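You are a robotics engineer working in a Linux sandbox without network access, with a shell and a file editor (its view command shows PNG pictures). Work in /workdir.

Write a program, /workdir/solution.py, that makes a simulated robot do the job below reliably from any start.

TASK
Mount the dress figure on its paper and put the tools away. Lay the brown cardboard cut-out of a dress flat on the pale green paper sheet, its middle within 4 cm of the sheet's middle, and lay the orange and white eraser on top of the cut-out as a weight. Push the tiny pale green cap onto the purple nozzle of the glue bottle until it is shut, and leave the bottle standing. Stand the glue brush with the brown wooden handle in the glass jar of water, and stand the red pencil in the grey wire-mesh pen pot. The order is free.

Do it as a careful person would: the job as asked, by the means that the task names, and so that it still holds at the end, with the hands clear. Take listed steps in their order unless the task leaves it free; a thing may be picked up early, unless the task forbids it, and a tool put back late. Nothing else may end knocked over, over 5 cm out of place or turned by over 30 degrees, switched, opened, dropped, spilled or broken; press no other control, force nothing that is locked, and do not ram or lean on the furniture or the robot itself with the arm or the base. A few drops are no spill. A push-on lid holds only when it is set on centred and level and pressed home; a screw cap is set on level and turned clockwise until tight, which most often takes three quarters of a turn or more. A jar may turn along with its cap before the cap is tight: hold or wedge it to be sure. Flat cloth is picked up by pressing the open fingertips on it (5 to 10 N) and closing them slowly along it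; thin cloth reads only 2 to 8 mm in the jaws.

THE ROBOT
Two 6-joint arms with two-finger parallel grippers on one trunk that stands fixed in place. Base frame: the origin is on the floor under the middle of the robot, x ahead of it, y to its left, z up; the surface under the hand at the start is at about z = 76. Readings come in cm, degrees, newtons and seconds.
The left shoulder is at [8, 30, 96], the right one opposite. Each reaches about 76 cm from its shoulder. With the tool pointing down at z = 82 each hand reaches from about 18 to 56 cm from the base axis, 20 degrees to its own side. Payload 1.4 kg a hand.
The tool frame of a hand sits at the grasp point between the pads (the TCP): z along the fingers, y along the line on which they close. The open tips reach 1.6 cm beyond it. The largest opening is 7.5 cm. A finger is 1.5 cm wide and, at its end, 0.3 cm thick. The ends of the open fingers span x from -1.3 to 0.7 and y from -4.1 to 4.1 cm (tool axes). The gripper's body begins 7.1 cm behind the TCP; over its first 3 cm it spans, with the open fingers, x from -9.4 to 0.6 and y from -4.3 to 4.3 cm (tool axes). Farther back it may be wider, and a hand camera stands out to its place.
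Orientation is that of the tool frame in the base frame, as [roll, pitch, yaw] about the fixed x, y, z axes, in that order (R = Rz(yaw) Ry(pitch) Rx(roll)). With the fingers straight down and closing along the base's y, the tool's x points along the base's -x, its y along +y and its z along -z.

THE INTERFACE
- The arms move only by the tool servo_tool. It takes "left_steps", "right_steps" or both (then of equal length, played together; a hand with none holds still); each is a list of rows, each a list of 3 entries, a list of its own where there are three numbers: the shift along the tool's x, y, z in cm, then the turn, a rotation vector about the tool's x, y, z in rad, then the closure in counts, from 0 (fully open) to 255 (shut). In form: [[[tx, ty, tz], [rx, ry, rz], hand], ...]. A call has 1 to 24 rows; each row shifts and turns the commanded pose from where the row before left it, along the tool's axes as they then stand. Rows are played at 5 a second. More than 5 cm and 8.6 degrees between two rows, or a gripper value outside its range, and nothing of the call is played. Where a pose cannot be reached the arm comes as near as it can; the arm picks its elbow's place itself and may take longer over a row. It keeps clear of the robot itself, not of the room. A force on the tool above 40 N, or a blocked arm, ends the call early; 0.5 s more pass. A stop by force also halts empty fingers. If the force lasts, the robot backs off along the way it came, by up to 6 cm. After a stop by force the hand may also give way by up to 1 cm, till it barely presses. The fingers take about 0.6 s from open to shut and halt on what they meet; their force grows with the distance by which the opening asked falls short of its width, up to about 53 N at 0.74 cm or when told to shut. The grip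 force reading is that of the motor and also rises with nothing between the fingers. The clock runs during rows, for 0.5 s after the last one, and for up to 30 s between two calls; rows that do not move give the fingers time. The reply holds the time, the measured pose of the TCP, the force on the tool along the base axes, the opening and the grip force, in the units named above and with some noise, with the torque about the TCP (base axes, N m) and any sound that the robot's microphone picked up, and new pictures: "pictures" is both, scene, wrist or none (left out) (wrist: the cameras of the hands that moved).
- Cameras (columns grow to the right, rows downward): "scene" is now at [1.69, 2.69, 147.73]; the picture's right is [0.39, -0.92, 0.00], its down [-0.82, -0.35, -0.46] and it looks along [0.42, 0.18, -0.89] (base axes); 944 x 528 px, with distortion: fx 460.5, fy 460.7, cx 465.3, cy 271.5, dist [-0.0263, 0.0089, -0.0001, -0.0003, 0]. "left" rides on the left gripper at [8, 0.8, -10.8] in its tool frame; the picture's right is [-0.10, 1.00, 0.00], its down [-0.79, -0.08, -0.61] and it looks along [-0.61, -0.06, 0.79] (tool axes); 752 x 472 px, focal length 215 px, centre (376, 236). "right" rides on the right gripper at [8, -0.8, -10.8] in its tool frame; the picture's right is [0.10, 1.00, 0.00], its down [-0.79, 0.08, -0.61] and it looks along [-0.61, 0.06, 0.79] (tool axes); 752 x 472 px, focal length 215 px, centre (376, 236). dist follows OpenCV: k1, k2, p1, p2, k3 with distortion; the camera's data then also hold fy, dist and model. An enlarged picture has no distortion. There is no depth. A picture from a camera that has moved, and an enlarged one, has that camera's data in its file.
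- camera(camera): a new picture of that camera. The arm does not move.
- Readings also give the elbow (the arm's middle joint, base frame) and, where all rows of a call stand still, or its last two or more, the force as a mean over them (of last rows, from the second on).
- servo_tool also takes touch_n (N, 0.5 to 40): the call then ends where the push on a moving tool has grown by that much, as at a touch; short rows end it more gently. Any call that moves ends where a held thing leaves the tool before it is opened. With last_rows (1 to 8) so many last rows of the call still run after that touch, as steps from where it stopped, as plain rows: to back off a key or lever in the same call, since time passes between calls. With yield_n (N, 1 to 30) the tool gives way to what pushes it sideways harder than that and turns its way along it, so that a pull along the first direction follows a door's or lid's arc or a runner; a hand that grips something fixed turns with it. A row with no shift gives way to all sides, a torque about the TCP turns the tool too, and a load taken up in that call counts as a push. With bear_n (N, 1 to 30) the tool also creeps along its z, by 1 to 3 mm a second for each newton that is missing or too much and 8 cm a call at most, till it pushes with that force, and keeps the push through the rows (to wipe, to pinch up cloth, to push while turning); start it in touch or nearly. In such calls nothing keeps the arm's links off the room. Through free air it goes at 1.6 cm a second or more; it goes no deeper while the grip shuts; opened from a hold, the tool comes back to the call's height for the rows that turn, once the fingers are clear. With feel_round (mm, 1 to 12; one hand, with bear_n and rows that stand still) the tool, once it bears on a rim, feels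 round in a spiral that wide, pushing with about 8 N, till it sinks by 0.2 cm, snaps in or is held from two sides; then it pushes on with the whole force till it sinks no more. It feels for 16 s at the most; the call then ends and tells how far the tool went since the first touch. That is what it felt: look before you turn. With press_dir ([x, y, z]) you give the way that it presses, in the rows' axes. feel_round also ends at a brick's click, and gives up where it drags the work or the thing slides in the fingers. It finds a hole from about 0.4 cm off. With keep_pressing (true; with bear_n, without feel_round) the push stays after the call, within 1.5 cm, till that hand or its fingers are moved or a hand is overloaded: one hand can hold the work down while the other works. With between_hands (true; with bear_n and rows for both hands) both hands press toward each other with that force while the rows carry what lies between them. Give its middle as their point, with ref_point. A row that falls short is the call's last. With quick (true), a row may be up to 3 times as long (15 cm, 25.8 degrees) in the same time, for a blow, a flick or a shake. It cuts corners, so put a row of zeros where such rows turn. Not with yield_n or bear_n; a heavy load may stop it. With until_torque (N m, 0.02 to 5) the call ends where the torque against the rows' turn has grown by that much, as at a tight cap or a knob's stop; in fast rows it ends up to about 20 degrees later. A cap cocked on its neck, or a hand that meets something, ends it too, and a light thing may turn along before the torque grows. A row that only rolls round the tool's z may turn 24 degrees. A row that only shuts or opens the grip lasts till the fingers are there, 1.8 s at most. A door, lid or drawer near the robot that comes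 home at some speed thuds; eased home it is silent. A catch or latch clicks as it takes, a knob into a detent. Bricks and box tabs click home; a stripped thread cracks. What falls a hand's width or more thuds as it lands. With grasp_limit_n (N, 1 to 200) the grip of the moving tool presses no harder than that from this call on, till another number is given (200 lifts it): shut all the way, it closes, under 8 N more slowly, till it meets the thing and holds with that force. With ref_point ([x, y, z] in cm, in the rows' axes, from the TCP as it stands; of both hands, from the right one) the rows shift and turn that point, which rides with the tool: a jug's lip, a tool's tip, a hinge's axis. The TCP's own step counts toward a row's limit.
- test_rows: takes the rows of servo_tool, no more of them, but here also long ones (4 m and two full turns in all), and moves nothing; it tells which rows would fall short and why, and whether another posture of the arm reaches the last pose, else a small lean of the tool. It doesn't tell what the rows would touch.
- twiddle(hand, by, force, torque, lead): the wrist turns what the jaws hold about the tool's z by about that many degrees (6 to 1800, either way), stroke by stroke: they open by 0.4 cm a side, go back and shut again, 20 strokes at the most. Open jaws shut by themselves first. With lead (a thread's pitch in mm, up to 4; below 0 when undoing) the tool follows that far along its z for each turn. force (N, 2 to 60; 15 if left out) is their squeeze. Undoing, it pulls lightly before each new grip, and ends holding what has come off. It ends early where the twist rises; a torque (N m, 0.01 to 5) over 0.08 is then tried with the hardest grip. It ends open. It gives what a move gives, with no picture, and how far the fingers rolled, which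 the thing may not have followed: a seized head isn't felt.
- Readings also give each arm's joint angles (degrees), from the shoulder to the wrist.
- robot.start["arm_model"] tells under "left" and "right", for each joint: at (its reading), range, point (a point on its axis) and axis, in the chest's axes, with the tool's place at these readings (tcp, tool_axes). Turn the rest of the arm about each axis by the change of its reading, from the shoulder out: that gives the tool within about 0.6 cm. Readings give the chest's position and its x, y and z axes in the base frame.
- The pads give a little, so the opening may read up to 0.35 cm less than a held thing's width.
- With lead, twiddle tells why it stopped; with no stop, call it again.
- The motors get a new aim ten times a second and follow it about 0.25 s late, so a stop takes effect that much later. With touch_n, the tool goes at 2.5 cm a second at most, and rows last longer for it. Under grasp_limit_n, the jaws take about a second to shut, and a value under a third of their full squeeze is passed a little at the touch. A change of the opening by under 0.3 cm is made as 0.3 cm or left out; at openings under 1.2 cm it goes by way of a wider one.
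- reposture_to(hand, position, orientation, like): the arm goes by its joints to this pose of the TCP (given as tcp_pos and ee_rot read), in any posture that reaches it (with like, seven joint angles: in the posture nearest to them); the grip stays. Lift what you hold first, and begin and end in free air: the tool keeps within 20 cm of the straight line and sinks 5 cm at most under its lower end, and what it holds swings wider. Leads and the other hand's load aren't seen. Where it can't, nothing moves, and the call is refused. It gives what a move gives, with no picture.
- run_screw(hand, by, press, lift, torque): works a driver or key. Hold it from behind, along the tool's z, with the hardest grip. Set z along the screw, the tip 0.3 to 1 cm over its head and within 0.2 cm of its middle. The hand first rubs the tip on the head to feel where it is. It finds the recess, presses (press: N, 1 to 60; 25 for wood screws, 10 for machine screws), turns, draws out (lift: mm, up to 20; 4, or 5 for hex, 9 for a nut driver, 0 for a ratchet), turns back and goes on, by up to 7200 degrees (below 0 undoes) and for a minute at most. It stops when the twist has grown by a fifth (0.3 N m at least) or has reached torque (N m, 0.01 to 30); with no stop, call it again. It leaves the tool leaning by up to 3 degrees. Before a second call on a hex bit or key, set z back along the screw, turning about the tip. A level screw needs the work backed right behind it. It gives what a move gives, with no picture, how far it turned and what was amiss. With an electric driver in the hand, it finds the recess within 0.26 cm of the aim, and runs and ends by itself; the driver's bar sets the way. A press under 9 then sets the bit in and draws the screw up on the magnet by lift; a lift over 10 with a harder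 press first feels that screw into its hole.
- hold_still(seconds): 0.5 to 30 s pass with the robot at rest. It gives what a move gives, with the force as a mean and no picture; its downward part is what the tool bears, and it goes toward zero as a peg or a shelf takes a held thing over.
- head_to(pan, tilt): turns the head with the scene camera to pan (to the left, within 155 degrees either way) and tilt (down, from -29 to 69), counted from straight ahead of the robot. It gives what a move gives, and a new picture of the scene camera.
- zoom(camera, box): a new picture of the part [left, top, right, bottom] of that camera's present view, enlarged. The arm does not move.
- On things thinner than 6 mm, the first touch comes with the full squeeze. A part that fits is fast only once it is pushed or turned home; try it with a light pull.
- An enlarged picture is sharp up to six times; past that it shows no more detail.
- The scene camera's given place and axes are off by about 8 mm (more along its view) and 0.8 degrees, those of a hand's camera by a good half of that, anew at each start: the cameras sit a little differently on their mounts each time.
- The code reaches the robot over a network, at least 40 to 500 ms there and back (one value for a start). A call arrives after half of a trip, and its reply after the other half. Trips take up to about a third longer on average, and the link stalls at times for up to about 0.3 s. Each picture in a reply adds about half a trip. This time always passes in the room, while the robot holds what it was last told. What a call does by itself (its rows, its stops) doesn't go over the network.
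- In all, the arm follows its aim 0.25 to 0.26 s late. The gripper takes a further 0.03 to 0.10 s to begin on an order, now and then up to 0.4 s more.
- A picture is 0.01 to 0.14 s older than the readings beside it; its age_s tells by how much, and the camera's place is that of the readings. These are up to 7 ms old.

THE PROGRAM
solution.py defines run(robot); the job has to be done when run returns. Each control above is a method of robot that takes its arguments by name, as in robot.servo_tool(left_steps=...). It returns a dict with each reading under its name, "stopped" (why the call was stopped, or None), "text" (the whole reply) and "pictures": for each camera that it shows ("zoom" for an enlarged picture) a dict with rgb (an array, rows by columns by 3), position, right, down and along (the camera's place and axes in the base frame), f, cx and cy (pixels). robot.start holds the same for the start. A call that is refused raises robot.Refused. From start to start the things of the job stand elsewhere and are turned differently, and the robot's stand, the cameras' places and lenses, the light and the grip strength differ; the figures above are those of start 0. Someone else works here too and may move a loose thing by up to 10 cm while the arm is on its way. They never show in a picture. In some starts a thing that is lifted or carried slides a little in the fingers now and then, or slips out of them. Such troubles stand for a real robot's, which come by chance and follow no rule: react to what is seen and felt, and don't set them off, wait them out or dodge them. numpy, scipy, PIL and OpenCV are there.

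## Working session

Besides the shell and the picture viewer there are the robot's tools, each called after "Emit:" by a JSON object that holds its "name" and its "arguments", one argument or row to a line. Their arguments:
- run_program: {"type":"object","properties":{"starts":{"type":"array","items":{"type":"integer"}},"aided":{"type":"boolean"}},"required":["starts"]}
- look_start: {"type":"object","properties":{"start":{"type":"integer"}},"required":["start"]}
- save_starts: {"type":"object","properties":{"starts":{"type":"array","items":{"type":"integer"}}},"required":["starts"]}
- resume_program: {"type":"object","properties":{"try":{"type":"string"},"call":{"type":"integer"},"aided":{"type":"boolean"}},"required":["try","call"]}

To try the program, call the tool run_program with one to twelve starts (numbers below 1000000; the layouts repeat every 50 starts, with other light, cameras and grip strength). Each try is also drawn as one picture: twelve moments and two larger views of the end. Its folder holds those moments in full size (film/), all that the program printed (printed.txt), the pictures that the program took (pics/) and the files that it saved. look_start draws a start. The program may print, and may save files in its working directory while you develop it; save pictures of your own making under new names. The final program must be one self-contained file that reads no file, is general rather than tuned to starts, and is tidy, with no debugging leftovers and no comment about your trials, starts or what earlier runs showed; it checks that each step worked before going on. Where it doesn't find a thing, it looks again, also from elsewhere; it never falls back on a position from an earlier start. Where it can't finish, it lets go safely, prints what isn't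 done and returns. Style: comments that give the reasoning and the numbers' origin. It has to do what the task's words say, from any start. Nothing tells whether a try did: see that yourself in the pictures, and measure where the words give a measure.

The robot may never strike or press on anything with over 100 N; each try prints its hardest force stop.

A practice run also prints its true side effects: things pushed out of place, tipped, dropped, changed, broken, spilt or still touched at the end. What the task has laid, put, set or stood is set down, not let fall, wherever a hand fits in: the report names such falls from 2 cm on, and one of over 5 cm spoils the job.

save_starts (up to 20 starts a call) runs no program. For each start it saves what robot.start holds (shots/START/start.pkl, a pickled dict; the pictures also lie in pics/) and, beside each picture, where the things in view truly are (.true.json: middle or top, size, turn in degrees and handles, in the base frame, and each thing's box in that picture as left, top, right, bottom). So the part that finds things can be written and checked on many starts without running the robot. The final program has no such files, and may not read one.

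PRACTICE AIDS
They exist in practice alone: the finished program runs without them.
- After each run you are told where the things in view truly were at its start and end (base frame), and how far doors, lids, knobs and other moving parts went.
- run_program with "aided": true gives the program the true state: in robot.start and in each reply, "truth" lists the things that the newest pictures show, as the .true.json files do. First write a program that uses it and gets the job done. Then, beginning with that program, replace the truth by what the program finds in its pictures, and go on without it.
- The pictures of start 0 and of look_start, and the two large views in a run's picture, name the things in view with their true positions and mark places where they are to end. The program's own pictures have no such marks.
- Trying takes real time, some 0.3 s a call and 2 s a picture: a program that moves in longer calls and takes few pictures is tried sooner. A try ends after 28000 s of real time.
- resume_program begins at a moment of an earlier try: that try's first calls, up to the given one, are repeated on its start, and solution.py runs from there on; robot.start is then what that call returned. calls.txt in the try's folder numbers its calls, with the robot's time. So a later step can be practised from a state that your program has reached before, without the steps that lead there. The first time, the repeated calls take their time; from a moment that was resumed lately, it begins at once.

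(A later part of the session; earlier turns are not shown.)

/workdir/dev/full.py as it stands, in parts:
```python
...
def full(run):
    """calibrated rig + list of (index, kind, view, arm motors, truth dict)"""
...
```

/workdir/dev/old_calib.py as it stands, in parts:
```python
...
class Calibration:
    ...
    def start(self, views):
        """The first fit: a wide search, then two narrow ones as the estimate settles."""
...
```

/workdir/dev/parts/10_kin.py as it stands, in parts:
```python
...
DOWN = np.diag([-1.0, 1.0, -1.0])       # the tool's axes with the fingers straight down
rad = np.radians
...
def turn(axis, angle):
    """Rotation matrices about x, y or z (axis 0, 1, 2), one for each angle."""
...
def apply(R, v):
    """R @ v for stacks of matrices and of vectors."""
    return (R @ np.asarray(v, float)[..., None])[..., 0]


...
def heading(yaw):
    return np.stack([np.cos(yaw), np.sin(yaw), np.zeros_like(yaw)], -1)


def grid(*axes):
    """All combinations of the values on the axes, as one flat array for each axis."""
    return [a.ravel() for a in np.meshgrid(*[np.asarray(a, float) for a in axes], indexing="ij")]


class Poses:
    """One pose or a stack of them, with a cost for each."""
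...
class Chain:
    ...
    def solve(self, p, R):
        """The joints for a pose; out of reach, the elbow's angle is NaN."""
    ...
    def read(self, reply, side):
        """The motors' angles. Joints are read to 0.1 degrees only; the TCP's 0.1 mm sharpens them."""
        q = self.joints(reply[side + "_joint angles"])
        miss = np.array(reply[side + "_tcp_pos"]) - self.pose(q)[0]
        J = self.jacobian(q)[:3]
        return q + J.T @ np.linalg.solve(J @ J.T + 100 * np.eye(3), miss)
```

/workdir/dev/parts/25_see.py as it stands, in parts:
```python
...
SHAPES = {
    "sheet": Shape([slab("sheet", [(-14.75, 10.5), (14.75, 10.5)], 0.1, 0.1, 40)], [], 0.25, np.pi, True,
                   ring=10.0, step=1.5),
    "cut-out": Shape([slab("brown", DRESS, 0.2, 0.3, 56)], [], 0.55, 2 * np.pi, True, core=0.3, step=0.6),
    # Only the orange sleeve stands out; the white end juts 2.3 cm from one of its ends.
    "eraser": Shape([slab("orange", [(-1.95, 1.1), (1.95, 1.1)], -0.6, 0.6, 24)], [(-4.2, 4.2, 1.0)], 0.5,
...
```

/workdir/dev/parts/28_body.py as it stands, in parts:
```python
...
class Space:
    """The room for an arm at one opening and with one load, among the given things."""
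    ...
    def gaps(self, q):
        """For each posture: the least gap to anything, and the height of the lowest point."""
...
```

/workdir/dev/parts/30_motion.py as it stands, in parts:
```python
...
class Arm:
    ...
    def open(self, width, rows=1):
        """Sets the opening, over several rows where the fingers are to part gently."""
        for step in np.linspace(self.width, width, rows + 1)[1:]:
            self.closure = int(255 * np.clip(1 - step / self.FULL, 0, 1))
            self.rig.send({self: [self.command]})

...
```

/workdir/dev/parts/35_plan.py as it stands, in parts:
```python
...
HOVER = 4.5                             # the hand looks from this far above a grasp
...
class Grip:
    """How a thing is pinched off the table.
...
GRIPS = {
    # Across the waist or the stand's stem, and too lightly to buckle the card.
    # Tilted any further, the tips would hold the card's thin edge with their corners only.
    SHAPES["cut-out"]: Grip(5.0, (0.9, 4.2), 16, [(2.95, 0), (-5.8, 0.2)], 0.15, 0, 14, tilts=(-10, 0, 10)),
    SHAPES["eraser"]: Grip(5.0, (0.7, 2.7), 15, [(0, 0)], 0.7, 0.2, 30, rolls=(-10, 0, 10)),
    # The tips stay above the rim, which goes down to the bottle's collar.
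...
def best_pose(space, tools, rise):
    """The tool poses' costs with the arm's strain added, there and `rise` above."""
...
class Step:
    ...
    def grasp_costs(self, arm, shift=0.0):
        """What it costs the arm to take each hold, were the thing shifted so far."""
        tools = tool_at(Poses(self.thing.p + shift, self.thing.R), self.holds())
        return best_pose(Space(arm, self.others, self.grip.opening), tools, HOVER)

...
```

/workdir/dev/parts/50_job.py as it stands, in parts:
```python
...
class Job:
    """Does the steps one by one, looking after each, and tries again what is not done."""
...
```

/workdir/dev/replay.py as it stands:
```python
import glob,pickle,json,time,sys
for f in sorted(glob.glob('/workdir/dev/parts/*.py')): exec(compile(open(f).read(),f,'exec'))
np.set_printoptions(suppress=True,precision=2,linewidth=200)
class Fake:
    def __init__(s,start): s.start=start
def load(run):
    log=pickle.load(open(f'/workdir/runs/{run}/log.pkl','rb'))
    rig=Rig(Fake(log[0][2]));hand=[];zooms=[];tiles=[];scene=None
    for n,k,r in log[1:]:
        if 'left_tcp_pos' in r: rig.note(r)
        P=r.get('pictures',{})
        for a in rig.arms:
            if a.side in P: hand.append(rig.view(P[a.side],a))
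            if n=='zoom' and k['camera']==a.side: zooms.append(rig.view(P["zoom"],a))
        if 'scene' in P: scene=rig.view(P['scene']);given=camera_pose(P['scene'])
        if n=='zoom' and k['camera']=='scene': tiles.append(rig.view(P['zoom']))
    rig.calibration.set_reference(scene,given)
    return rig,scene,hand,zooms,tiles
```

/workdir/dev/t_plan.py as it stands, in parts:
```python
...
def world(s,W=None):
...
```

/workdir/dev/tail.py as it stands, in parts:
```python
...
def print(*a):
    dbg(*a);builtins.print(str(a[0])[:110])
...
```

Emit:
{"name": "run_program", "arguments": {
  "starts": [208,269,283,292],
  "aided": true
}}

```text
start 208: the program ran to its end; ended at 373 s after 184 calls; force stops 0; side effects: none; picture: runs/018_start208/film.png
truly, at the start (base frame, cm): cardboard dress cut-out middle [60.9, -13.5, 76.2], turned -35.0 degrees; green paper sheet middle [34.0, -7.0, 76.2], its own corners [[23.1, 7.6, 76.1], [23.9, -22.0, 77.0], [44.9, -21.3, 77.4], [44.1, 8.1, 76.1]], 100% lying open; eraser middle [62.5, 0.1, 76.6], turned 88.0 degrees; glue bottle middle [50.4, 15.6, 82.4], turned 175.0 degrees; glue brush middle [37.1, 41.8, 76.6], turned 90.0 degrees; brush water jar middle [58.5, 9.6, 80.4], turned -95.0 degrees; pencil middle [43.1, 24.1, 76.4], turned -150.0 degrees; pen pot middle [68.8, 18.7, 80.9], turned -16.0 degrees; glue bottle cap middle [38.0, 15.0, 77.1], turned -90.0 degrees; rolled paper rose middle [57.0, -48.5, 76.6], turned -90.0 degrees; masking tape roll middle [65.0, 40.0, 76.9], turned -90.0 degrees; rolled paper rose middle [63.5, -47.5, 76.6], turned -90.0 degrees; rolled paper rose middle [61.5, -52.5, 76.6], turned -90.0 degrees; cardboard base middle [34.9, 64.8, 76.5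], turned 0.0 degrees; wooden star middle [71.0, -47.2, 76.2], turned -80.0 degrees; wooden star middle [69.6, -52.6, 76.2], turned -50.0 degrees
truly, at the end (base frame, cm): cardboard dress cut-out middle [35.1, -6.2, 76.2], turned -49.0 degrees; green paper sheet middle [34.7, -6.2, 76.2], its own corners [[23.8, 8.3, 76.1], [24.6, -21.2, 77.0], [45.6, -20.5, 77.4], [44.8, 8.9, 76.2]], 100% lying open; eraser middle [35.0, -6.0, 77.0], turned 51.0 degrees; glue bottle middle [50.3, 15.7, 82.4], turned 176.0 degrees; glue brush middle [60.5, 9.9, 84.3], turned -179.0 degrees; brush water jar middle [58.5, 9.6, 80.4], turned -95.0 degrees; pencil middle [69.7, 17.5, 83.5], turned 136.0 degrees; pen pot middle [68.8, 18.7, 80.9], turned -16.0 degrees; cardboard base middle [34.9, 64.8, 76.5], turned 0.0 degrees
truly, parts that move: glue gun stand turns from 0 (shut) to 95 (open) degrees: 0.2 at the start, 0.2 to 0.2 on the way, 0.2 at the end; glue gun trigger slides from 0 (shut) to 11 (open) mm: -0 at the start, -0 to -0 on the way, -0 at the end; glue stick in the gun slides from 0 (shut) to 52 (open) mm: 0 at the start, 0 to 0 on the way, 0 at the end; printer print key slides from 0 (shut) to 2 (open) mm: -0 at the start, -0 to -0 on the way, -0 at the end; printer lid turns from 0 (shut) to 105 (open) degrees: -0 at the start, -0 to -0 on the way, -0 at the end; printer power key slides from 0 (shut) to 2 (open) mm: -0 at the start, -0 to -0 on the way, -0 at the end
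Done: all five steps are checked.

start 269: the program ran to its end; ended at 341 s after 178 calls; force stops 0; side effects: none; picture: runs/018_start269/film.png
truly, at the start (base frame, cm): cardboard dress cut-out middle [55.7, -18.2, 76.2], turned 175.0 degrees; green paper sheet middle [39.0, -12.0, 76.2], its own corners [[28.1, 2.6, 76.1], [28.9, -27.0, 77.0], [49.9, -26.3, 77.4], [49.1, 3.1, 76.1]], 100% lying open; eraser middle [75.9, -17.8, 76.6], turned 111.0 degrees; glue bottle middle [36.1, 9.0, 82.4], turned -140.0 degrees; glue brush middle [41.8, 36.4, 76.6], turned 117.0 degrees; brush water jar middle [59.7, 3.2, 80.4], turned -74.0 degrees; pencil middle [45.2, 19.5, 76.4], turned -179.0 degrees; pen pot middle [70.9, 10.5, 80.9], turned -146.0 degrees; glue bottle cap middle [43.0, 10.0, 77.1], turned -90.0 degrees; cardboard base middle [39.9, 59.8, 76.5], turned 0.0 degrees; masking tape roll middle [70.0, 35.0, 76.9], turned -90.0 degrees; rolled paper rose middle [62.0, -53.5, 76.6], turned -90.0 degrees; rolled paper rose middle [68.5, -52.5, 76.6], turned -90.0 degrees; rolled paper rose middle [66.5, -57.5, 76.6], turned -90.0 degrees; lake photo middle [61.5, 61.5, 76.1], its own corners [[56.3, 64.1, 76.0], [57.1, 57.7, 76.0], [66.7, 58.9, 76.0], [65.9, 65.3, 76.0]], 100% lying open; wooden star middle [76.0, -52.2, 76.2], turned -80.0 degrees
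truly, at the end (base frame, cm): cardboard dress cut-out middle [38.7, -11.7, 76.2], turned -90.0 degrees; green paper sheet middle [38.9, -11.2, 76.1], its own corners [[27.7, 3.1, 76.1], [29.1, -26.4, 77.0], [50.1, -25.3, 77.4], [48.7, 4.1, 76.1]], 100% lying open; eraser middle [39.5, -11.8, 77.0], turned 0.0 degrees; glue bottle middle [36.1, 9.0, 82.4], turned -141.0 degrees; glue brush middle [60.7, 1.5, 84.3], turned 123.0 degrees; brush water jar middle [59.7, 3.2, 80.4], turned -74.0 degrees; pencil middle [72.2, 9.7, 83.5], turned 158.0 degrees; pen pot middle [70.9, 10.5, 80.9], turned -146.0 degrees; cardboard base middle [39.9, 59.8, 76.5], turned 0.0 degrees
truly, parts that move: glue gun stand turns from 0 (shut) to 95 (open) degrees: 0.2 at the start, 0.2 to 0.2 on the way, 0.2 at the end; glue gun trigger slides from 0 (shut) to 11 (open) mm: -0 at the start, -0 to -0 on the way, -0 at the end; printer print key slides from 0 (shut) to 2 (open) mm: -0 at the start, -0 to -0 on the way, -0 at the end; printer lid turns from 0 (shut) to 105 (open) degrees: -0 at the start, -0 to -0 on the way, -0 at the end
Done: all five steps are checked.

start 283: the program ran to its end; ended at 318 s after 168 calls; force stops 0; side effects: none; picture: runs/018_start283/film.png
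truly, at the start (base frame, cm): cardboard dress cut-out middle [60.0, -16.7, 76.2], turned -82.0 degrees; green paper sheet middle [34.0, -12.0, 76.2], its own corners [[23.1, 2.6, 76.1], [23.9, -27.0, 77.0], [44.9, -26.3, 77.4], [44.1, 3.1, 76.1]], 100% lying open; eraser middle [67.6, -7.1, 76.6], turned 29.0 degrees; glue bottle middle [48.5, 2.3, 82.4], turned 103.0 degrees; glue brush middle [44.4, 37.7, 76.6], turned -148.0 degrees; brush water jar middle [59.2, -6.1, 80.4], turned 96.0 degrees; pencil middle [37.7, 19.3, 76.4], turned -142.0 degrees; pen pot middle [51.7, 19.9, 80.9], turned 135.0 degrees; glue bottle cap middle [38.0, 10.0, 77.1], turned -90.0 degrees; masking tape roll middle [65.0, 35.0, 76.9], turned -90.0 degrees; rolled paper rose middle [57.0, -53.5, 76.6], turned -90.0 degrees; cardboard base middle [34.9, 59.8, 76.5], turned 0.0 degrees; rolled paper rose middle [63.5, -52.5, 76.6], turned -90.0 degrees; rolled paper rose middle [61.5, -57.5, 76.6], turned -90.0 degrees; lake photo middle [56.5, 61.5, 76.1], its own corners [[51.3, 64.1, 76.0], [52.1, 57.7, 76.0], [61.7, 58.9, 76.0], [60.9, 65.3, 76.0]], 100% lying open; photo frame middle [77.6, 26.6, 76.5], turned -90.0 degrees
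truly, at the end (base frame, cm): cardboard dress cut-out middle [33.7, -12.4, 76.2], turned 1.0 degrees; green paper sheet middle [34.0, -12.0, 76.1], its own corners [[23.1, 2.6, 76.1], [23.8, -26.9, 77.0], [44.8, -26.3, 77.4], [44.1, 3.1, 76.1]], 100% lying open; eraser middle [33.2, -12.4, 76.9], turned 100.0 degrees; glue bottle middle [48.5, 2.3, 82.4], turned 103.0 degrees; glue brush middle [61.2, -6.1, 84.3], turned 180.0 degrees; brush water jar middle [59.2, -6.1, 80.4], turned 96.0 degrees; pencil middle [52.1, 18.3, 83.5], turned -76.0 degrees; pen pot middle [51.7, 19.9, 80.9], turned 135.0 degrees; cardboard base middle [34.9, 59.8, 76.5], turned 0.0 degrees
truly, parts that move: glue gun stand turns from 0 (shut) to 95 (open) degrees: 0.2 at the start, 0.2 to 0.2 on the way, 0.2 at the end; printer print key slides from 0 (shut) to 2 (open) mm: -0 at the start, -0 to -0 on the way, -0 at the end; glue gun trigger slides from 0 (shut) to 11 (open) mm: -0 at the start, -0 to -0 on the way, -0 at the end; printer power key slides from 0 (shut) to 2 (open) mm: -0 at the start, -0 to -0 on the way, -0 at the end
Done: all five steps are checked.

start 292: the program ran to its end; ended at 350 s after 171 calls; force stops 0; side effects: none; picture: runs/018_start292/film.png
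truly, at the start (base frame, cm): cardboard dress cut-out middle [58.5, -19.6, 76.2], turned -93.0 degrees; green paper sheet middle [34.0, -7.0, 76.2], its own corners [[23.1, 7.6, 76.1], [23.9, -22.0, 77.0], [44.9, -21.3, 77.4], [44.1, 8.1, 76.1]], 100% lying open; eraser middle [71.0, 1.5, 76.6], turned -89.0 degrees; glue bottle middle [49.6, 14.6, 82.4], turned 9.0 degrees; glue brush middle [50.8, 36.7, 76.6], turned 76.0 degrees; brush water jar middle [52.0, 4.9, 80.4], turned -57.0 degrees; pencil middle [40.8, 35.4, 76.4], turned -57.0 degrees; pen pot middle [66.3, 14.9, 80.9], turned -70.0 degrees; glue bottle cap middle [38.0, 15.0, 77.1], turned -90.0 degrees; masking tape roll middle [65.0, 40.0, 76.9], turned -90.0 degrees; rolled paper rose middle [61.5, -52.5, 76.6], turned -90.0 degrees; cardboard base middle [34.9, 64.8, 76.5], turned 0.0 degrees; wooden star middle [71.0, -47.2, 76.2], turned -80.0 degrees; photo frame middle [77.6, 31.6, 76.5], turned -90.0 degrees; lake photo middle [56.5, 66.5, 76.1], its own corners [[51.3, 69.1, 76.0], [52.1, 62.7, 76.0], [61.7, 63.9, 76.0], [60.9, 70.3, 76.0]], 100% lying open; wooden heart middle [77.3, -46.6, 76.2], turned -70.0 degrees
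truly, at the end (base frame, cm): cardboard dress cut-out middle [34.1, -7.3, 76.2], turned -49.0 degrees; green paper sheet middle [34.3, -6.7, 76.1], its own corners [[23.4, 7.8, 76.1], [24.3, -21.7, 77.0], [45.2, -21.0, 77.4], [44.4, 8.4, 76.1]], 100% lying open; eraser middle [34.4, -7.0, 76.9], turned 40.0 degrees; glue bottle middle [49.4, 14.6, 82.4], turned 9.0 degrees; glue brush middle [53.9, 3.3, 85.2], turned 139.0 degrees; brush water jar middle [52.0, 4.9, 80.4], turned -57.0 degrees; pencil middle [67.4, 13.9, 83.5], turned 142.0 degrees; pen pot middle [66.3, 14.9, 80.9], turned -70.0 degrees; cardboard base middle [34.9, 64.8, 76.5], turned 0.0 degrees
truly, parts that move: glue gun switch slides from 0 (shut) to 7 (open) mm: 0 at the start, 0 to 0 on the way, 0 at the end; printer print key slides from 0 (shut) to 2 (open) mm: -0 at the start, -0 to -0 on the way, -0 at the end; printer power key slides from 0 (shut) to 2 (open) mm: -0 at the start, -0 to -0 on the way, -0 at the end; glue gun stand turns from 0 (shut) to 95 (open) degrees: 0.2 at the start, 0.2 to 0.2 on the way, 0.2 at the end; printer lid turns from 0 (shut) to 105 (open) degrees: -0 at the start, -0 to -0 on the way, -0 at the end
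Done: all five steps are checked.
```

```bash
cd /workdir; for s in 208 269; do echo == $s; grep -v "   spot" runs/018_start$s/debug.txt | cut -c1-190; done
```

```text
== 208
21  drag cut-out 4.5 right [-8.33  3.41  0.  ]
21  plan MountFigure cut-out inf None
25   measure cut-out True
34  plan MountFigure cut-out 0.7 right
38   measure cut-out True
43 lifted cut-out r tilt10 w1.22 bel [ 58.22 -22.02  80.04] true ([57.2, -21.6, 80.2], -31.0, 1) tgt (array([35.09, -7.34, 76.  ]), ([34.0, -7.0, 76.2], None, None))
46    remains sheet 0.99
46   measure sheet True
46 over cut-out r tilt10 w1.22 bel [35.02 -7.44 79.97] true ([33.9, -7.4, 79.9], -50.0, 3) tgt (array([35.09, -7.34, 76.  ]), ([34.0, -7.0, 76.2], None, None))
52    remains sheet 0.98
57  drag eraser 1.4 right [-8.87 -1.53  0.  ]
57  plan WeighDown eraser inf None
62   measure eraser True
72  plan WeighDown eraser 1.2 right
77   measure eraser True
83 lifted eraser r tilt30 w2.17 bel [53.21 -2.53 80.4 ] true ([52.4, -1.5, 80.4], 77.0, 1) tgt (array([35.11, -7.63, 76.  ]), ([33.9, -7.4, 76.3], -49.0, 0))
88   measure cut-out True
88 over eraser r tilt30 w2.17 bel [34.35 -8.33 80.69] true ([33.8, -7.6, 80.9], 51.0, 1) tgt (array([35.07, -7.22, 76.  ]), ([33.9, -7.4, 76.3], -49.0, 0))
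94    remains cut-out 0.33
97   measure cut-out True
97 over eraser r tilt30 w2.17 bel [34.29 -7.77 80.9 ] true ([33.8, -7.1, 81.1], 51.0, 1) tgt (array([35.78, -6.51, 76.  ]), ([34.5, -6.8, 76.4], -49.0, 1))
108  plan CapBottle cap 0.9 left
113   measure cap True
118 lifted cap l tilt10 w1.25 bel [38.96 14.53 80.42] true ([38.0, 14.9, 81.6], -87.0, 2) tgt (array([52.07, 15.2 , 76.  ]), ([50.4, 15.6, 82.4], 175.0, 0))
121   measure bottle True
121 over cap l tilt10 w1.25 bel [52.03 15.34 90.38] true ([50.9, 15.5, 91.5], -118.0, 2) tgt (array([51.47, 15.4 , 76.  ]), ([50.4, 15.6, 82.4], 175.0, 0))
131  plan StandIn pencil 0.5 left
134   measure pencil True
139 lifted pencil l tilt1 w0.61 bel [43.73 23.81 80.71] true ([42.8, 24.1, 80.6], -150.0, 2) tgt (array([70.2 , 18.32, 76.  ]), ([68.8, 18.7, 80.9], -16.0, 0))
144    remains pot 0.96
144   measure pot True
144 over pencil l tilt72 w0.57 bel [70.98 17.66 96.93] true ([69.8, 18.0, 96.8], 140.0, 73) tgt (array([70.2 , 18.32, 76.  ]), ([68.8, 18.7, 80.9], -16.0, 0))
152    remains pot 0.94
158  plan StandIn brush 0.3 left
162   measure brush True
167 lifted brush l tilt10 w0.61 bel [38.06 41.64 81.06] true ([37.0, 41.9, 81.0], 89.0, 3) tgt (array([59.7 ,  9.25, 76.  ]), ([58.5, 9.6, 80.4], -95.0, 0))
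172    remains jar 0.96
172   measure jar True
172 over brush l tilt62 w0.61 bel [61.06  9.35 96.33] true ([59.6, 9.5, 95.9], 176.0, 73) tgt (array([59.7 ,  9.25, 76.  ]), ([58.5, 9.6, 80.4], -95.0, 0))
179    remains jar 0.94
184 Done: all five steps are checked.
== 269
21  plan MountFigure cut-out 0.0 right
24   measure cut-out True
31 lifted cut-out r tilt1 w3.08 bel [ 55.55 -18.51  80.22] true ([55.5, -18.0, 80.2], 174.0, 0) tgt (array([ 39.22, -12.5 ,  76.  ]), ([39.0, -12.0, 76.2], None, None))
34    remains sheet 1.0
34   measure sheet True
34 over cut-out r tilt1 w3.08 bel [ 39.24 -12.69  79.99] true ([39.1, -12.3, 80.1], -91.0, 1) tgt (array([ 39.22, -12.5 ,  76.  ]), ([39.0, -12.0, 76.2], None, None))
39    remains sheet 1.0
44  drag eraser 4.5 right [-8.37 -3.3   0.  ]
44  plan WeighDown eraser inf None
49   measure eraser True
60  drag eraser 0.4 right [-8.17 -3.78  0.  ]
60  plan WeighDown eraser inf None
65   measure eraser True
78  plan WeighDown eraser 0.0 right
83   measure eraser True
88 lifted eraser r tilt0 w2.16 bel [ 56.61 -27.66  80.81] true ([56.3, -25.7, 80.8], 102.0, 0) tgt (array([ 39.14, -12.09,  76.05]), ([38.8, -11.7, 76.3], -90.0, 1))
91   measure cut-out True
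91 over eraser r tilt0 w2.16 bel [ 38.28 -12.18  80.69] true ([39.5, -11.9, 80.8], 0.0, 0) tgt (array([ 38.92, -11.94,  76.05]), ([38.8, -11.7, 76.3], -90.0, 1))
97    remains cut-out 1.03
102  plan CapBottle cap 0.1 left
106   measure cap True
110 lifted cap l tilt0 w1.32 bel [43.13  9.43 80.2 ] true ([42.7, 10.1, 81.6], -90.0, 2) tgt (array([36.72,  8.5 , 76.  ]), ([36.1, 9.0, 82.4], -140.0, 0))
113   measure bottle True
113 over cap l tilt0 w1.32 bel [36.67  8.42 90.24] true ([36.3, 9.0, 91.7], -90.0, 2) tgt (array([36.57,  8.67, 76.  ]), ([36.1, 9.0, 82.4], -140.0, 0))
122  plan StandIn pencil 0.5 left
125   measure pencil True
130 lifted pencil l tilt0 w0.6 bel [45.27 18.69 80.62] true ([45.0, 19.3, 80.5], -180.0, 1) tgt (array([71.25,  9.72, 76.  ]), ([70.9, 10.5, 80.9], -146.0, 0))
135    remains pot 0.91
135   measure pot True
135 over pencil l tilt71 w0.6 bel [72.18  9.43 96.99] true ([71.5, 10.4, 96.8], 160.0, 70) tgt (array([71.25,  9.72, 76.  ]), ([70.9, 10.5, 80.9], -146.0, 0))
143    remains pot 0.91
149  plan StandIn brush 0.3 left
153   measure brush True
159 lifted brush l tilt10 w0.6 bel [42.02 36.26 80.93] true ([41.7, 36.4, 80.8], 116.0, 4) tgt (array([60.  ,  2.62, 76.  ]), ([59.7, 3.2, 80.4], -74.0, 0))
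164    remains jar 0.88
164   measure jar True
164 over brush l tilt62 w0.6 bel [60.63  1.23 96.4 ] true ([60.3, 2.1, 96.3], 120.0, 72) tgt (array([60.  ,  2.62, 76.  ]), ([59.7, 3.2, 80.4], -74.0, 0))
172    remains jar 0.95
178 Done: all five steps are checked.
```

View /workdir/runs/018_start269/film.png

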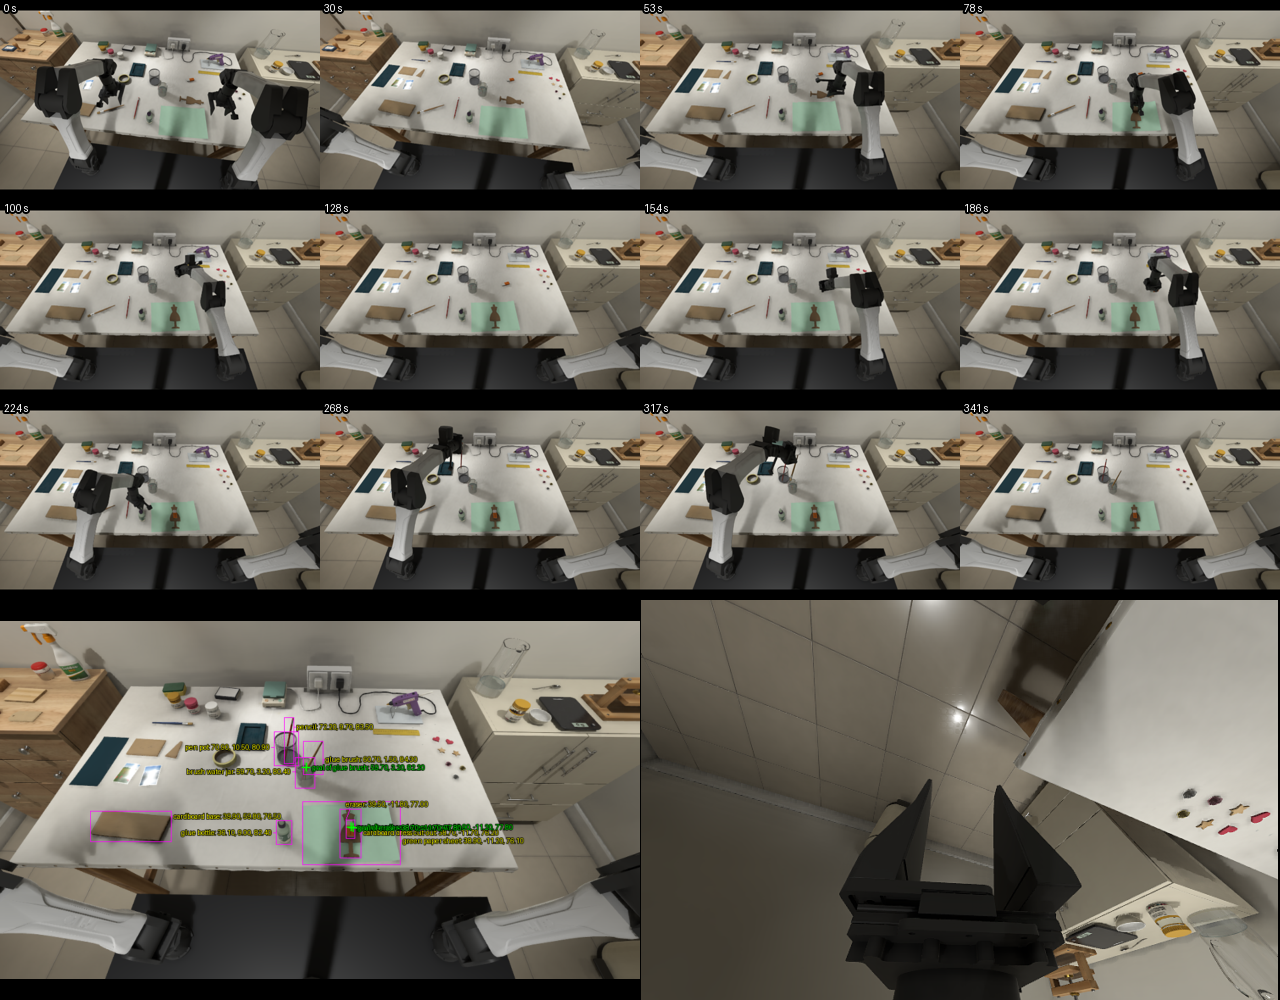

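```bash
cd /workdir; cat > dev/t0.py <<'E'
src=open('/workdir/dev/t_plan.py').read().split("if __name__")[0];exec(src)
for s in map(int,sys.argv[1:]):
  job=Job(Fake(pickle.load(open(f'/workdir/shots/{s}/start.pkl','rb'))));W=world(s,{t.name:t for t in job.things})
  st=job.weighing
  for name,g in dict(plain=GRIPS[SHAPES['eraser']],skew15=Grip(5.0,(0.7,2.7),15,[(0,0)],0.7,0.2,30,yaws=(-15,15,165,195),rolls=(-10,0,10)),
     skew25=Grip(5.0,(0.7,2.7),15,[(0,0)],0.7,0.2,30,yaws=(-25,25,155,205),rolls=(-10,0,10)),
     roll20=Grip(4.0,(0.7,2.7),15,[(0,0)],0.7,0.2,30,yaws=(-15,0,15,165,180,195),rolls=(-20,-10,0,10,20)),
     length=Grip(7.5,(0.7,2.7),15,[(1.15,0)],0.7,0.2,30,yaws=(90,270),rolls=(-10,0,10))).items():
    GRIPS[SHAPES['eraser']]=g
    print(s,name,[round(float(st.grasp_costs(a).min()),1) for a in job.rig.arms])
E
python3 dev/t0.py 0 4 6 7 8 18 19 22 33 34 38 42 43 44 45 2>&1 | awk '{printf "%s %s %s%s | ", $1,$2,$3,$4; if(NR%5==0) print ""}'
```

```text
0 plain [inf,inf] | 0 skew15 [inf,inf] | 0 skew25 [inf,inf] | 0 roll20 [inf,inf] | 0 length [inf,inf] | 
4 plain [inf,1.1] | 4 skew15 [4.6,1.7] | 4 skew25 [2.1,1.0] | 4 roll20 [4.6,1.7] | 4 length [inf,1.1] | 
6 plain [inf,1.9] | 6 skew15 [inf,inf] | 6 skew25 [inf,inf] | 6 roll20 [inf,8.0] | 6 length [inf,1.9] | 
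7 plain [inf,inf] | 7 skew15 [inf,inf] | 7 skew25 [inf,5.4] | 7 roll20 [inf,6.9] | 7 length [inf,inf] | 
8 plain [7.0,5.6] | 8 skew15 [inf,2.8] | 8 skew25 [inf,3.0] | 8 roll20 [inf,2.8] | 8 length [7.0,5.6] | 
18 plain [inf,inf] | 18 skew15 [inf,5.1] | 18 skew25 [inf,inf] | 18 roll20 [inf,4.2] | 18 length [inf,inf] | 
19 plain [inf,inf] | 19 skew15 [inf,inf] | 19 skew25 [inf,inf] | 19 roll20 [inf,inf] | 19 length [inf,inf] | 
22 plain [inf,2.8] | 22 skew15 [inf,inf] | 22 skew25 [inf,2.9] | 22 roll20 [inf,4.2] | 22 length [inf,2.8] | 
33 plain [inf,inf] | 33 skew15 [inf,inf] | 33 skew25 [inf,inf] | 33 roll20 [inf,inf] | 33 length [inf,inf] | 
34 plain [inf,6.3] | 34 skew15 [inf,inf] | 34 skew25 [inf,inf] | 34 roll20 [inf,inf] | 34 length [inf,6.3] | 
38 plain [inf,6.5] | 38 skew15 [inf,inf] | 38 skew25 [inf,inf] | 38 roll20 [inf,inf] | 38 length [inf,6.5] | 
42 plain [inf,inf] | 42 skew15 [inf,inf] | 42 skew25 [inf,inf] | 42 roll20 [inf,inf] | 42 length [inf,inf] | 
43 plain [inf,2.2] | 43 skew15 [inf,2.9] | 43 skew25 [inf,2.5] | 43 roll20 [inf,2.8] | 43 length [inf,2.2] | 
44 plain [inf,2.1] | 44 skew15 [inf,2.1] | 44 skew25 [inf,2.7] | 44 roll20 [inf,2.0] | 44 length [inf,2.1] | 
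45 plain [inf,1.9] | 45 skew15 [1.9,1.2] | 45 skew25 [2.6,1.0] | 45 roll20 [1.9,1.2] | 45 length [inf,1.9] | 
```

```bash
cd /workdir; cat > dev/t0.py <<'E'
src=open('/workdir/dev/t_plan.py').read().split("if __name__")[0];exec(src)
s=0
job=Job(Fake(pickle.load(open(f'/workdir/shots/{s}/start.pkl','rb'))));W=world(s,{t.name:t for t in job.things})
st=job.weighing;thing=st.thing
for arm in job.rig.arms:
  space=Space(arm,st.others,0.0);out=thing.p-arm.chain.base
  for ang in range(0,360,20):
    way=heading(np.array(rad(ang)));o=[]
    for back in (0.5,1.6,2.3,3.5,5.3):
        yaw,tilt,spin=grid(np.arctan2(out[1],out[0])+rad(np.arange(-70,71,10)),rad([20,28,35,45,52,58,63]),rad(np.arange(-120,121,20)))
        R=turn(2,yaw)@turn(1,-tilt)@DOWN@turn(2,spin)
        corner=np.column_stack([-np.tanh(10*R[:,2,:2])*[0.68,0.3],np.full(len(R),1.6)])
        rakes=Poses(thing.p-back*way-apply(R,corner),R,0*tilt)
        c=best_pose(space,rakes,HOVER);k=np.argsort(c)[:60]
        c2=c[k]+sum(best_pose(space,Poses(rakes.p[k]+d*way,rakes.R[k]),HOVER)/3 for d in (2,4,6));j=k[c2.argmin()]
        o.append(f'{c.min():5.1f}/{c2.min():5.1f} y{np.degrees(yaw[j]-np.arctan2(out[1],out[0])):4.0f} t{np.degrees(tilt[j]):.0f} s{np.degrees(spin[j]):4.0f}')
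    print(arm.side[0],ang,' | '.join(o))
E
python3 dev/t0.py
```

```text
l 0   inf/  inf y -70 t20 s-120 |   inf/  inf y -70 t20 s-120 |   4.0/  inf y   0 t35 s -80 |   inf/  inf y -70 t20 s-120 |   inf/  inf y -70 t20 s-120
l 20   inf/  inf y -70 t20 s-120 |   inf/  inf y -70 t20 s-120 |   inf/  inf y -70 t20 s-120 |   inf/  inf y -70 t20 s-120 |   inf/  inf y -70 t20 s-120
l 40   4.9/  inf y -30 t52 s -40 |   inf/  inf y -70 t20 s-120 |   inf/  inf y -70 t20 s-120 |   inf/  inf y -70 t20 s-120 |   inf/  inf y -70 t20 s-120
l 60   4.9/  inf y -30 t52 s -40 |   inf/  inf y -70 t20 s-120 |   inf/  inf y -70 t20 s-120 |   inf/  inf y -70 t20 s-120 |   inf/  inf y -70 t20 s-120
l 80   inf/  inf y -70 t20 s-120 |   inf/  inf y -70 t20 s-120 |   3.4/  inf y -30 t58 s -60 |   6.7/  inf y -30 t52 s -80 |   inf/  inf y -70 t20 s-120
l 100   inf/  inf y -70 t20 s-120 |   inf/  inf y -70 t20 s-120 |   inf/  inf y -70 t20 s-120 |   6.1/  inf y -30 t58 s -60 |   inf/  inf y -70 t20 s-120
l 120   inf/  inf y -70 t20 s-120 |   inf/  inf y -70 t20 s-120 |   4.4/  inf y -20 t52 s -60 |   inf/  inf y -70 t20 s-120 |   inf/  inf y -70 t20 s-120
l 140   3.2/  inf y -20 t52 s -40 |   3.2/  inf y -20 t52 s -40 |   inf/  inf y -70 t20 s-120 |   inf/  inf y -70 t20 s-120 |   inf/  inf y -70 t20 s-120
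l 160   2.9/  inf y -20 t52 s -40 |   2.5/  inf y -20 t52 s -40 |   3.4/  inf y -10 t52 s -40 |   inf/  inf y -70 t20 s-120 |   inf/  inf y -70 t20 s-120
l 180   3.0/  inf y -20 t52 s -40 |   3.0/  inf y -20 t52 s -40 |   inf/  inf y -70 t20 s-120 |   5.2/  inf y -10 t52 s -40 |   inf/  inf y -70 t20 s-120
l 200   3.5/  inf y -20 t52 s -40 |   inf/  inf y -70 t20 s-120 |   inf/  inf y -70 t20 s-120 |   inf/  inf y -70 t20 s-120 |   inf/  inf y -70 t20 s-120
l 220   inf/  inf y -70 t20 s-120 |   inf/  inf y -70 t20 s-120 |   inf/  inf y -70 t20 s-120 |   inf/  inf y -70 t20 s-120 |   inf/  inf y -70 t20 s-120
l 240   inf/  inf y -70 t20 s-120 |   inf/  inf y -70 t20 s-120 |   3.0/  inf y -20 t45 s  20 |   1.9/  inf y -10 t45 s  20 |   2.1/  inf y  10 t45 s  20
l 260   inf/  inf y -70 t20 s-120 |   3.1/  inf y -20 t45 s   0 |   1.8/  inf y -20 t45 s   0 |   1.9/  inf y -20 t45 s  20 |   1.9/  inf y   0 t45 s  20
l 280   inf/  inf y -70 t20 s-120 |   inf/  inf y -70 t20 s-120 |   2.3/  inf y -20 t45 s   0 |   1.5/  inf y -20 t45 s   0 |   1.5/  inf y -10 t45 s  20
l 300   inf/  inf y -70 t20 s-120 |   3.5/  inf y -30 t45 s   0 |   1.8/  inf y -30 t45 s   0 |   1.1/  inf y -30 t45 s   0 |   1.2/  inf y -30 t45 s  20
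l 320   inf/  inf y -70 t20 s-120 |   inf/  inf y -70 t20 s-120 |   4.2/  inf y   0 t45 s-100 |   1.8/  inf y -40 t45 s   0 |   1.2/  inf y -40 t45 s -20
l 340   inf/  inf y -70 t20 s-120 |   inf/  inf y -70 t20 s-120 |   inf/  inf y -70 t20 s-120 |   3.5/  inf y   0 t45 s -80 |   2.9/  inf y -10 t52 s -60
r 0   3.6/  inf y  30 t58 s  80 |   5.2/  inf y  40 t63 s  80 |   inf/  inf y -70 t20 s-120 |   inf/  inf y -70 t20 s-120 |   inf/  inf y -70 t20 s-120
r 20   3.2/  inf y  30 t58 s  80 |   4.3/  inf y  40 t63 s  80 |   3.7/  inf y  40 t63 s  80 |   inf/  inf y -70 t20 s-120 |   inf/  inf y -70 t20 s-120
r 40   2.8/  inf y  30 t58 s  80 |   3.3/  inf y  30 t63 s  80 |   2.8/  inf y  40 t63 s  80 |   3.2/  inf y  40 t63 s  80 |   inf/  inf y -70 t20 s-120
r 60   2.4/  inf y  30 t63 s  80 |   2.1/  inf y  30 t58 s  80 |   1.8/  inf y  30 t58 s  80 |   1.3/  inf y  30 t58 s  80 |   1.0/  inf y  40 t58 s  80
r 80   2.4/  inf y  30 t63 s  80 |   1.2/  inf y  30 t58 s  80 |   0.7/  inf y  30 t58 s  80 |   0.4/  inf y  30 t52 s  80 |   0.1/  inf y  30 t52 s  60
r 100   2.5/  inf y  30 t63 s  80 |   2.1/  inf y  30 t58 s  80 |   1.2/  inf y  30 t58 s  80 |   0.7/  inf y  30 t58 s  80 |   0.1/  inf y  20 t52 s  60
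r 120   2.9/  inf y  30 t63 s  80 |   2.4/  inf y  30 t63 s  80 |   2.3/  inf y  30 t63 s  80 |   1.8/  inf y  20 t58 s  60 |   0.9/  inf y  20 t58 s  60
r 140   3.4/  inf y  30 t63 s  80 |   3.5/  inf y  30 t63 s  60 |   4.3/  inf y  20 t63 s  60 |   4.2/  inf y  20 t45 s 120 |   2.5/  inf y  10 t45 s 120
r 160   3.9/  inf y  30 t63 s  80 |   4.9/  inf y  30 t63 s  60 |   inf/  inf y -70 t20 s-120 |   inf/  inf y -70 t20 s-120 |   inf/  inf y -70 t20 s-120
r 180   inf/  inf y -70 t20 s-120 |   6.6/  inf y  30 t63 s  60 |   inf/  inf y -70 t20 s-120 |   inf/  inf y -70 t20 s-120 |   inf/  inf y -70 t20 s-120
r 200   inf/  inf y -70 t20 s-120 |   inf/  inf y -70 t20 s-120 |   inf/  inf y -70 t20 s-120 |   inf/  inf y -70 t20 s-120 |   inf/  inf y -70 t20 s-120
r 220   inf/  inf y -70 t20 s-120 |   inf/  inf y -70 t20 s-120 |   inf/  inf y -70 t20 s-120 |   inf/  inf y -70 t20 s-120 |   inf/  inf y -70 t20 s-120
r 240   inf/  inf y -70 t20 s-120 |   inf/  inf y -70 t20 s-120 |   inf/  inf y -70 t20 s-120 |   inf/  inf y -70 t20 s-120 |   inf/  inf y -70 t20 s-120
r 260   4.1/  6.0 y  30 t63 s  80 |   inf/  inf y -70 t20 s-120 |   inf/  inf y -70 t20 s-120 |   inf/  inf y -70 t20 s-120 |   inf/  inf y -70 t20 s-120
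r 280   3.8/  5.7 y  30 t63 s  80 |   inf/  inf y -70 t20 s-120 |   inf/  inf y -70 t20 s-120 |   inf/  inf y -70 t20 s-120 |   inf/  inf y -70 t20 s-120
r 300   3.9/  inf y  30 t63 s  80 |   inf/  inf y -70 t20 s-120 |   inf/  inf y -70 t20 s-120 |   inf/  inf y -70 t20 s-120 |   5.0/  inf y -20 t52 s -60
r 320   inf/  inf y -70 t20 s-120 |   inf/  inf y -70 t20 s-120 |   inf/  inf y -70 t20 s-120 |   inf/  inf y -70 t20 s-120 |   3.7/  inf y -20 t45 s -80
r 340   inf/  inf y -70 t20 s-120 |   inf/  inf y -70 t20 s-120 |   inf/  inf y -70 t20 s-120 |   inf/  inf y -70 t20 s-120 |   inf/  inf y -70 t20 s-120
```

View /workdir/start0/pics/000_scene.png

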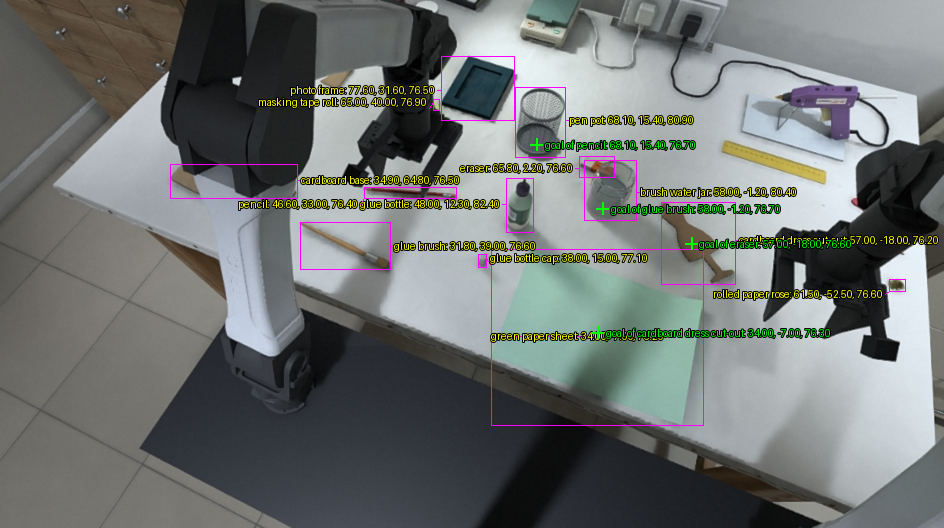

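```bash
cd /workdir; cat > dev/t0.py <<'E'
src=open('/workdir/dev/t_plan.py').read().split("if __name__")[0];exec(src)
s=0
job=Job(Fake(pickle.load(open(f'/workdir/shots/{s}/start.pkl','rb'))));W=world(s,{t.name:t for t in job.things})
st=job.weighing;thing=st.thing;print(thing.p)
GRIPS[SHAPES['eraser']]=Grip(4.2,(0.7,2.7),15,[(0,0),(1.3,.3),(-1.3,.3)],0.7,0.2,30,yaws=(-15,0,15,165,180,195),rolls=(-10,0,10))
for yaw in (81,105,130,155):
  print('yaw',yaw)
  for x in (66,64,62,60,58):
    o=[]
    for y in range(-14,13,2):
        thing.p=np.array([x,y,76.6]);thing.R=turn(2,rad(yaw))
        o.append(min(float(st.grasp_costs(a).min()) for a in job.rig.arms))
    print(x,' '.join(f'{v:4.1f}' for v in o))
E
python3 dev/t0.py
```

```text
[65.62  1.06 76.6 ]
yaw 81
66  2.8  2.8  3.0  3.7  5.9  inf  inf  inf  inf  inf  inf  inf  inf  inf
64  2.0  2.4  2.9  3.7  6.7  inf  inf  inf  inf  inf  inf  inf  inf  inf
62  1.6  1.9  2.1  2.9  4.5  inf  inf  inf  inf  5.6  5.4  6.4  inf  inf
60  0.9  1.1  1.3  1.6  2.4  7.9  inf  inf  inf  5.0  3.7  3.4  3.0  3.0
58  0.6  1.1  1.1  1.1  2.0  7.8  inf  inf  5.5  2.8  2.2  1.6  1.4  1.4
yaw 105
66  inf  inf  inf  inf  inf  inf  inf  inf  inf  inf  inf  inf  inf  inf
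64  inf  inf  inf  inf  inf  inf  inf  inf  9.0  6.3  7.2  inf  inf  inf
62  2.1  2.3  2.7  4.3  6.9  inf  inf  inf  8.2  5.9  4.4  4.5  5.7  inf
60  1.1  1.1  1.1  1.3  2.4  inf  inf  inf  7.8  4.0  2.9  2.2  2.7  3.0
58  0.8  1.0  1.1  1.2  2.0  6.3  inf  inf  5.6  2.4  1.7  1.5  1.1  1.3
yaw 130
66  6.4  inf  inf  inf  inf  inf  inf  inf  7.5  7.5  6.4  inf  inf  inf
64  2.2  3.4  inf  inf  inf  inf  inf  inf  8.0  7.1  5.6  6.3  inf  inf
62  1.8  2.1  3.0  inf  inf  inf  inf  inf  inf  6.4  3.5  4.1  4.5  6.8
60  1.0  1.4  2.2  inf  inf  inf  inf  inf  inf  7.1  3.0  2.2  2.6  2.4
58  0.8  1.0  1.4  4.9  inf  inf  inf  inf  inf  5.0  3.5  2.3  1.4  1.0
yaw 155
66  1.9  1.9  3.1  4.5  inf  inf  inf  inf  7.3  5.7  5.3  inf  inf  inf
64  1.3  2.0  2.4  inf  inf  inf  inf  inf  inf  7.9  5.1  5.0  7.9  inf
62  1.0  1.2  2.5  inf  inf  inf  inf  inf  inf  inf  7.0  3.5  3.7  5.4
60  0.8  1.2  2.4  inf  inf  inf  inf  inf  inf  inf  inf  4.2  2.8  3.3
58  0.4  0.5  2.0  inf  inf  inf  inf  inf  inf  inf  inf  2.9  1.6  2.8
```

```bash
cd /workdir; cat > dev/t0.py <<'E'
src=open('/workdir/dev/t_plan.py').read().split("if __name__")[0];exec(src)
s=0
job=Job(Fake(pickle.load(open(f'/workdir/shots/{s}/start.pkl','rb'))));W=world(s,{t.name:t for t in job.things})
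st=job.weighing;thing=st.thing;arm=job.rig.arms[0]
space=Space(arm,st.others,0.0);out=thing.p-arm.chain.base
print(np.degrees(arm.chain.low).round(),np.degrees(arm.chain.high).round())
for ang in (120,140,160,180):
  way=heading(np.array(rad(ang)))
  for d in (-2.3,-1.6,0,1,2,3,4,6):
        yaw,tilt,spin=grid(np.arctan2(out[1],out[0])+rad(np.arange(-70,71,5)),rad(np.arange(20,66,5)),rad(np.arange(-120,121,10)))
        R=turn(2,yaw)@turn(1,-tilt)@DOWN@turn(2,spin)
        corner=np.column_stack([-np.tanh(10*R[:,2,:2])*[0.68,0.3],np.full(len(R),1.6)])
        rakes=Poses(thing.p+d*way-apply(R,corner),R,0*tilt)
        c=best_pose(space,rakes,HOVER);j=c.argmin();q=arm.chain.solve(rakes.p[j],R[j])
        print(ang,d,f'{c.min():5.1f} n{np.isfinite(c).sum()} y{np.degrees(yaw[j]-np.arctan2(out[1],out[0])):4.0f} t{np.degrees(tilt[j]):.0f} s{np.degrees(spin[j]):4.0f}',np.degrees(q).round(),space.gaps(q)[0].round(1))
E
python3 dev/t0.py
```

```text
[-173.  -88.    2.  -88.  -88. -118.] [148. 118. 175.  88.  88. 118.]
120 -2.3   3.4 n1 y -25 t55 s -50 [-18.  82.  34.  14.  26. -30.] 0.9
120 -1.6   2.6 n5 y -25 t55 s -50 [-18.  79.  40.  11.  26. -30.] 0.8
120 0   3.5 n4 y -20 t50 s -40 [-19.  74.  46.  14.  20. -22.] 0.6
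120 1   3.3 n2 y -30 t50 s -20 [-19.  75.  41.  20.  28.   6.] 0.7
120 2   2.4 n10 y -30 t45 s   0 [-20.  74.  40.  27.  24.  27.] 0.9
120 3   1.0 n32 y -30 t45 s   0 [-19.  71.  47.  24.  25.  28.] 1.6
120 4   1.0 n68 y -25 t45 s   0 [-19.  66.  56.  17.  22.  23.] 1.6
120 6   0.6 n182 y -20 t40 s  10 [-20.  63.  59.  20.  16.  30.] 1.9
140 -2.3   2.6 n3 y -20 t55 s -50 [-19.  79.  40.   9.  22. -34.] 0.9
140 -1.6   2.8 n3 y -20 t55 s -40 [-19.  75.  46.   7.  22. -24.] 0.6
140 0   3.5 n4 y -20 t50 s -40 [-19.  74.  46.  14.  20. -22.] 0.6
140 1   3.5 n3 y -30 t50 s -20 [-19.  74.  43.  19.  27.   6.] 0.7
140 2   3.1 n6 y -35 t45 s  10 [-20.  73.  41.  28.  27.  41.] 0.6
140 3   1.6 n31 y -35 t45 s -10 [-19.  73.  42.  29.  28.  22.] 1.3
140 4   1.0 n77 y -35 t45 s -10 [-19.  69.  49.  25.  28.  23.] 1.7
140 6   0.9 n217 y -40 t45 s -10 [-17.  66.  55.  25.  32.  29.] 1.7
160 -2.3   3.0 n4 y -15 t55 s -40 [-19.  76.  46.   5.  17. -27.] 0.6
160 -1.6   2.8 n4 y -15 t55 s -40 [-19.  73.  51.   3.  17. -27.] 0.6
160 0   3.5 n4 y -20 t50 s -40 [-19.  74.  46.  14.  20. -22.] 0.6
160 1   3.6 n1 y -30 t50 s -20 [-19.  74.  44.  19.  27.   6.] 0.7
160 2   3.5 n5 y -35 t50 s -20 [-19.  73.  44.  21.  31.  10.] 0.7
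160 3   3.1 n21 y -40 t50 s -20 [-18.  73.  44.  24.  35.  15.] 0.7
160 4   2.9 n40 y   0 t45 s -80 [-21.  58.  80.  -3.   4. -76.] 0.9
160 6   2.8 n101 y  -5 t40 s -70 [-20.  57.  76.   7.   7. -62.] 1.0
180 -2.3   3.0 n2 y -10 t50 s -30 [-21.  77.  38.  16.  12. -20.] 0.8
180 -1.6   2.6 n4 y -15 t50 s -40 [-19.  77.  39.  16.  16. -26.] 0.9
180 0   3.5 n4 y -20 t50 s -40 [-19.  74.  46.  14.  20. -22.] 0.6
180 1   inf n0 y -70 t20 s-120 [-19.  nan  nan  nan  19. -44.] nan
180 2   3.8 n5 y -35 t50 s -20 [-19.  74.  44.  21.  31.  10.] 0.7
180 3   3.9 n5 y -40 t50 s -20 [-19.  74.  43.  24.  34.  14.] 0.6
180 4   inf n0 y -70 t20 s-120 [-20.  nan  nan  nan  19. -45.] nan
180 6   inf n0 y -70 t20 s-120 [-20.  nan  nan  nan  19. -45.] nan
```

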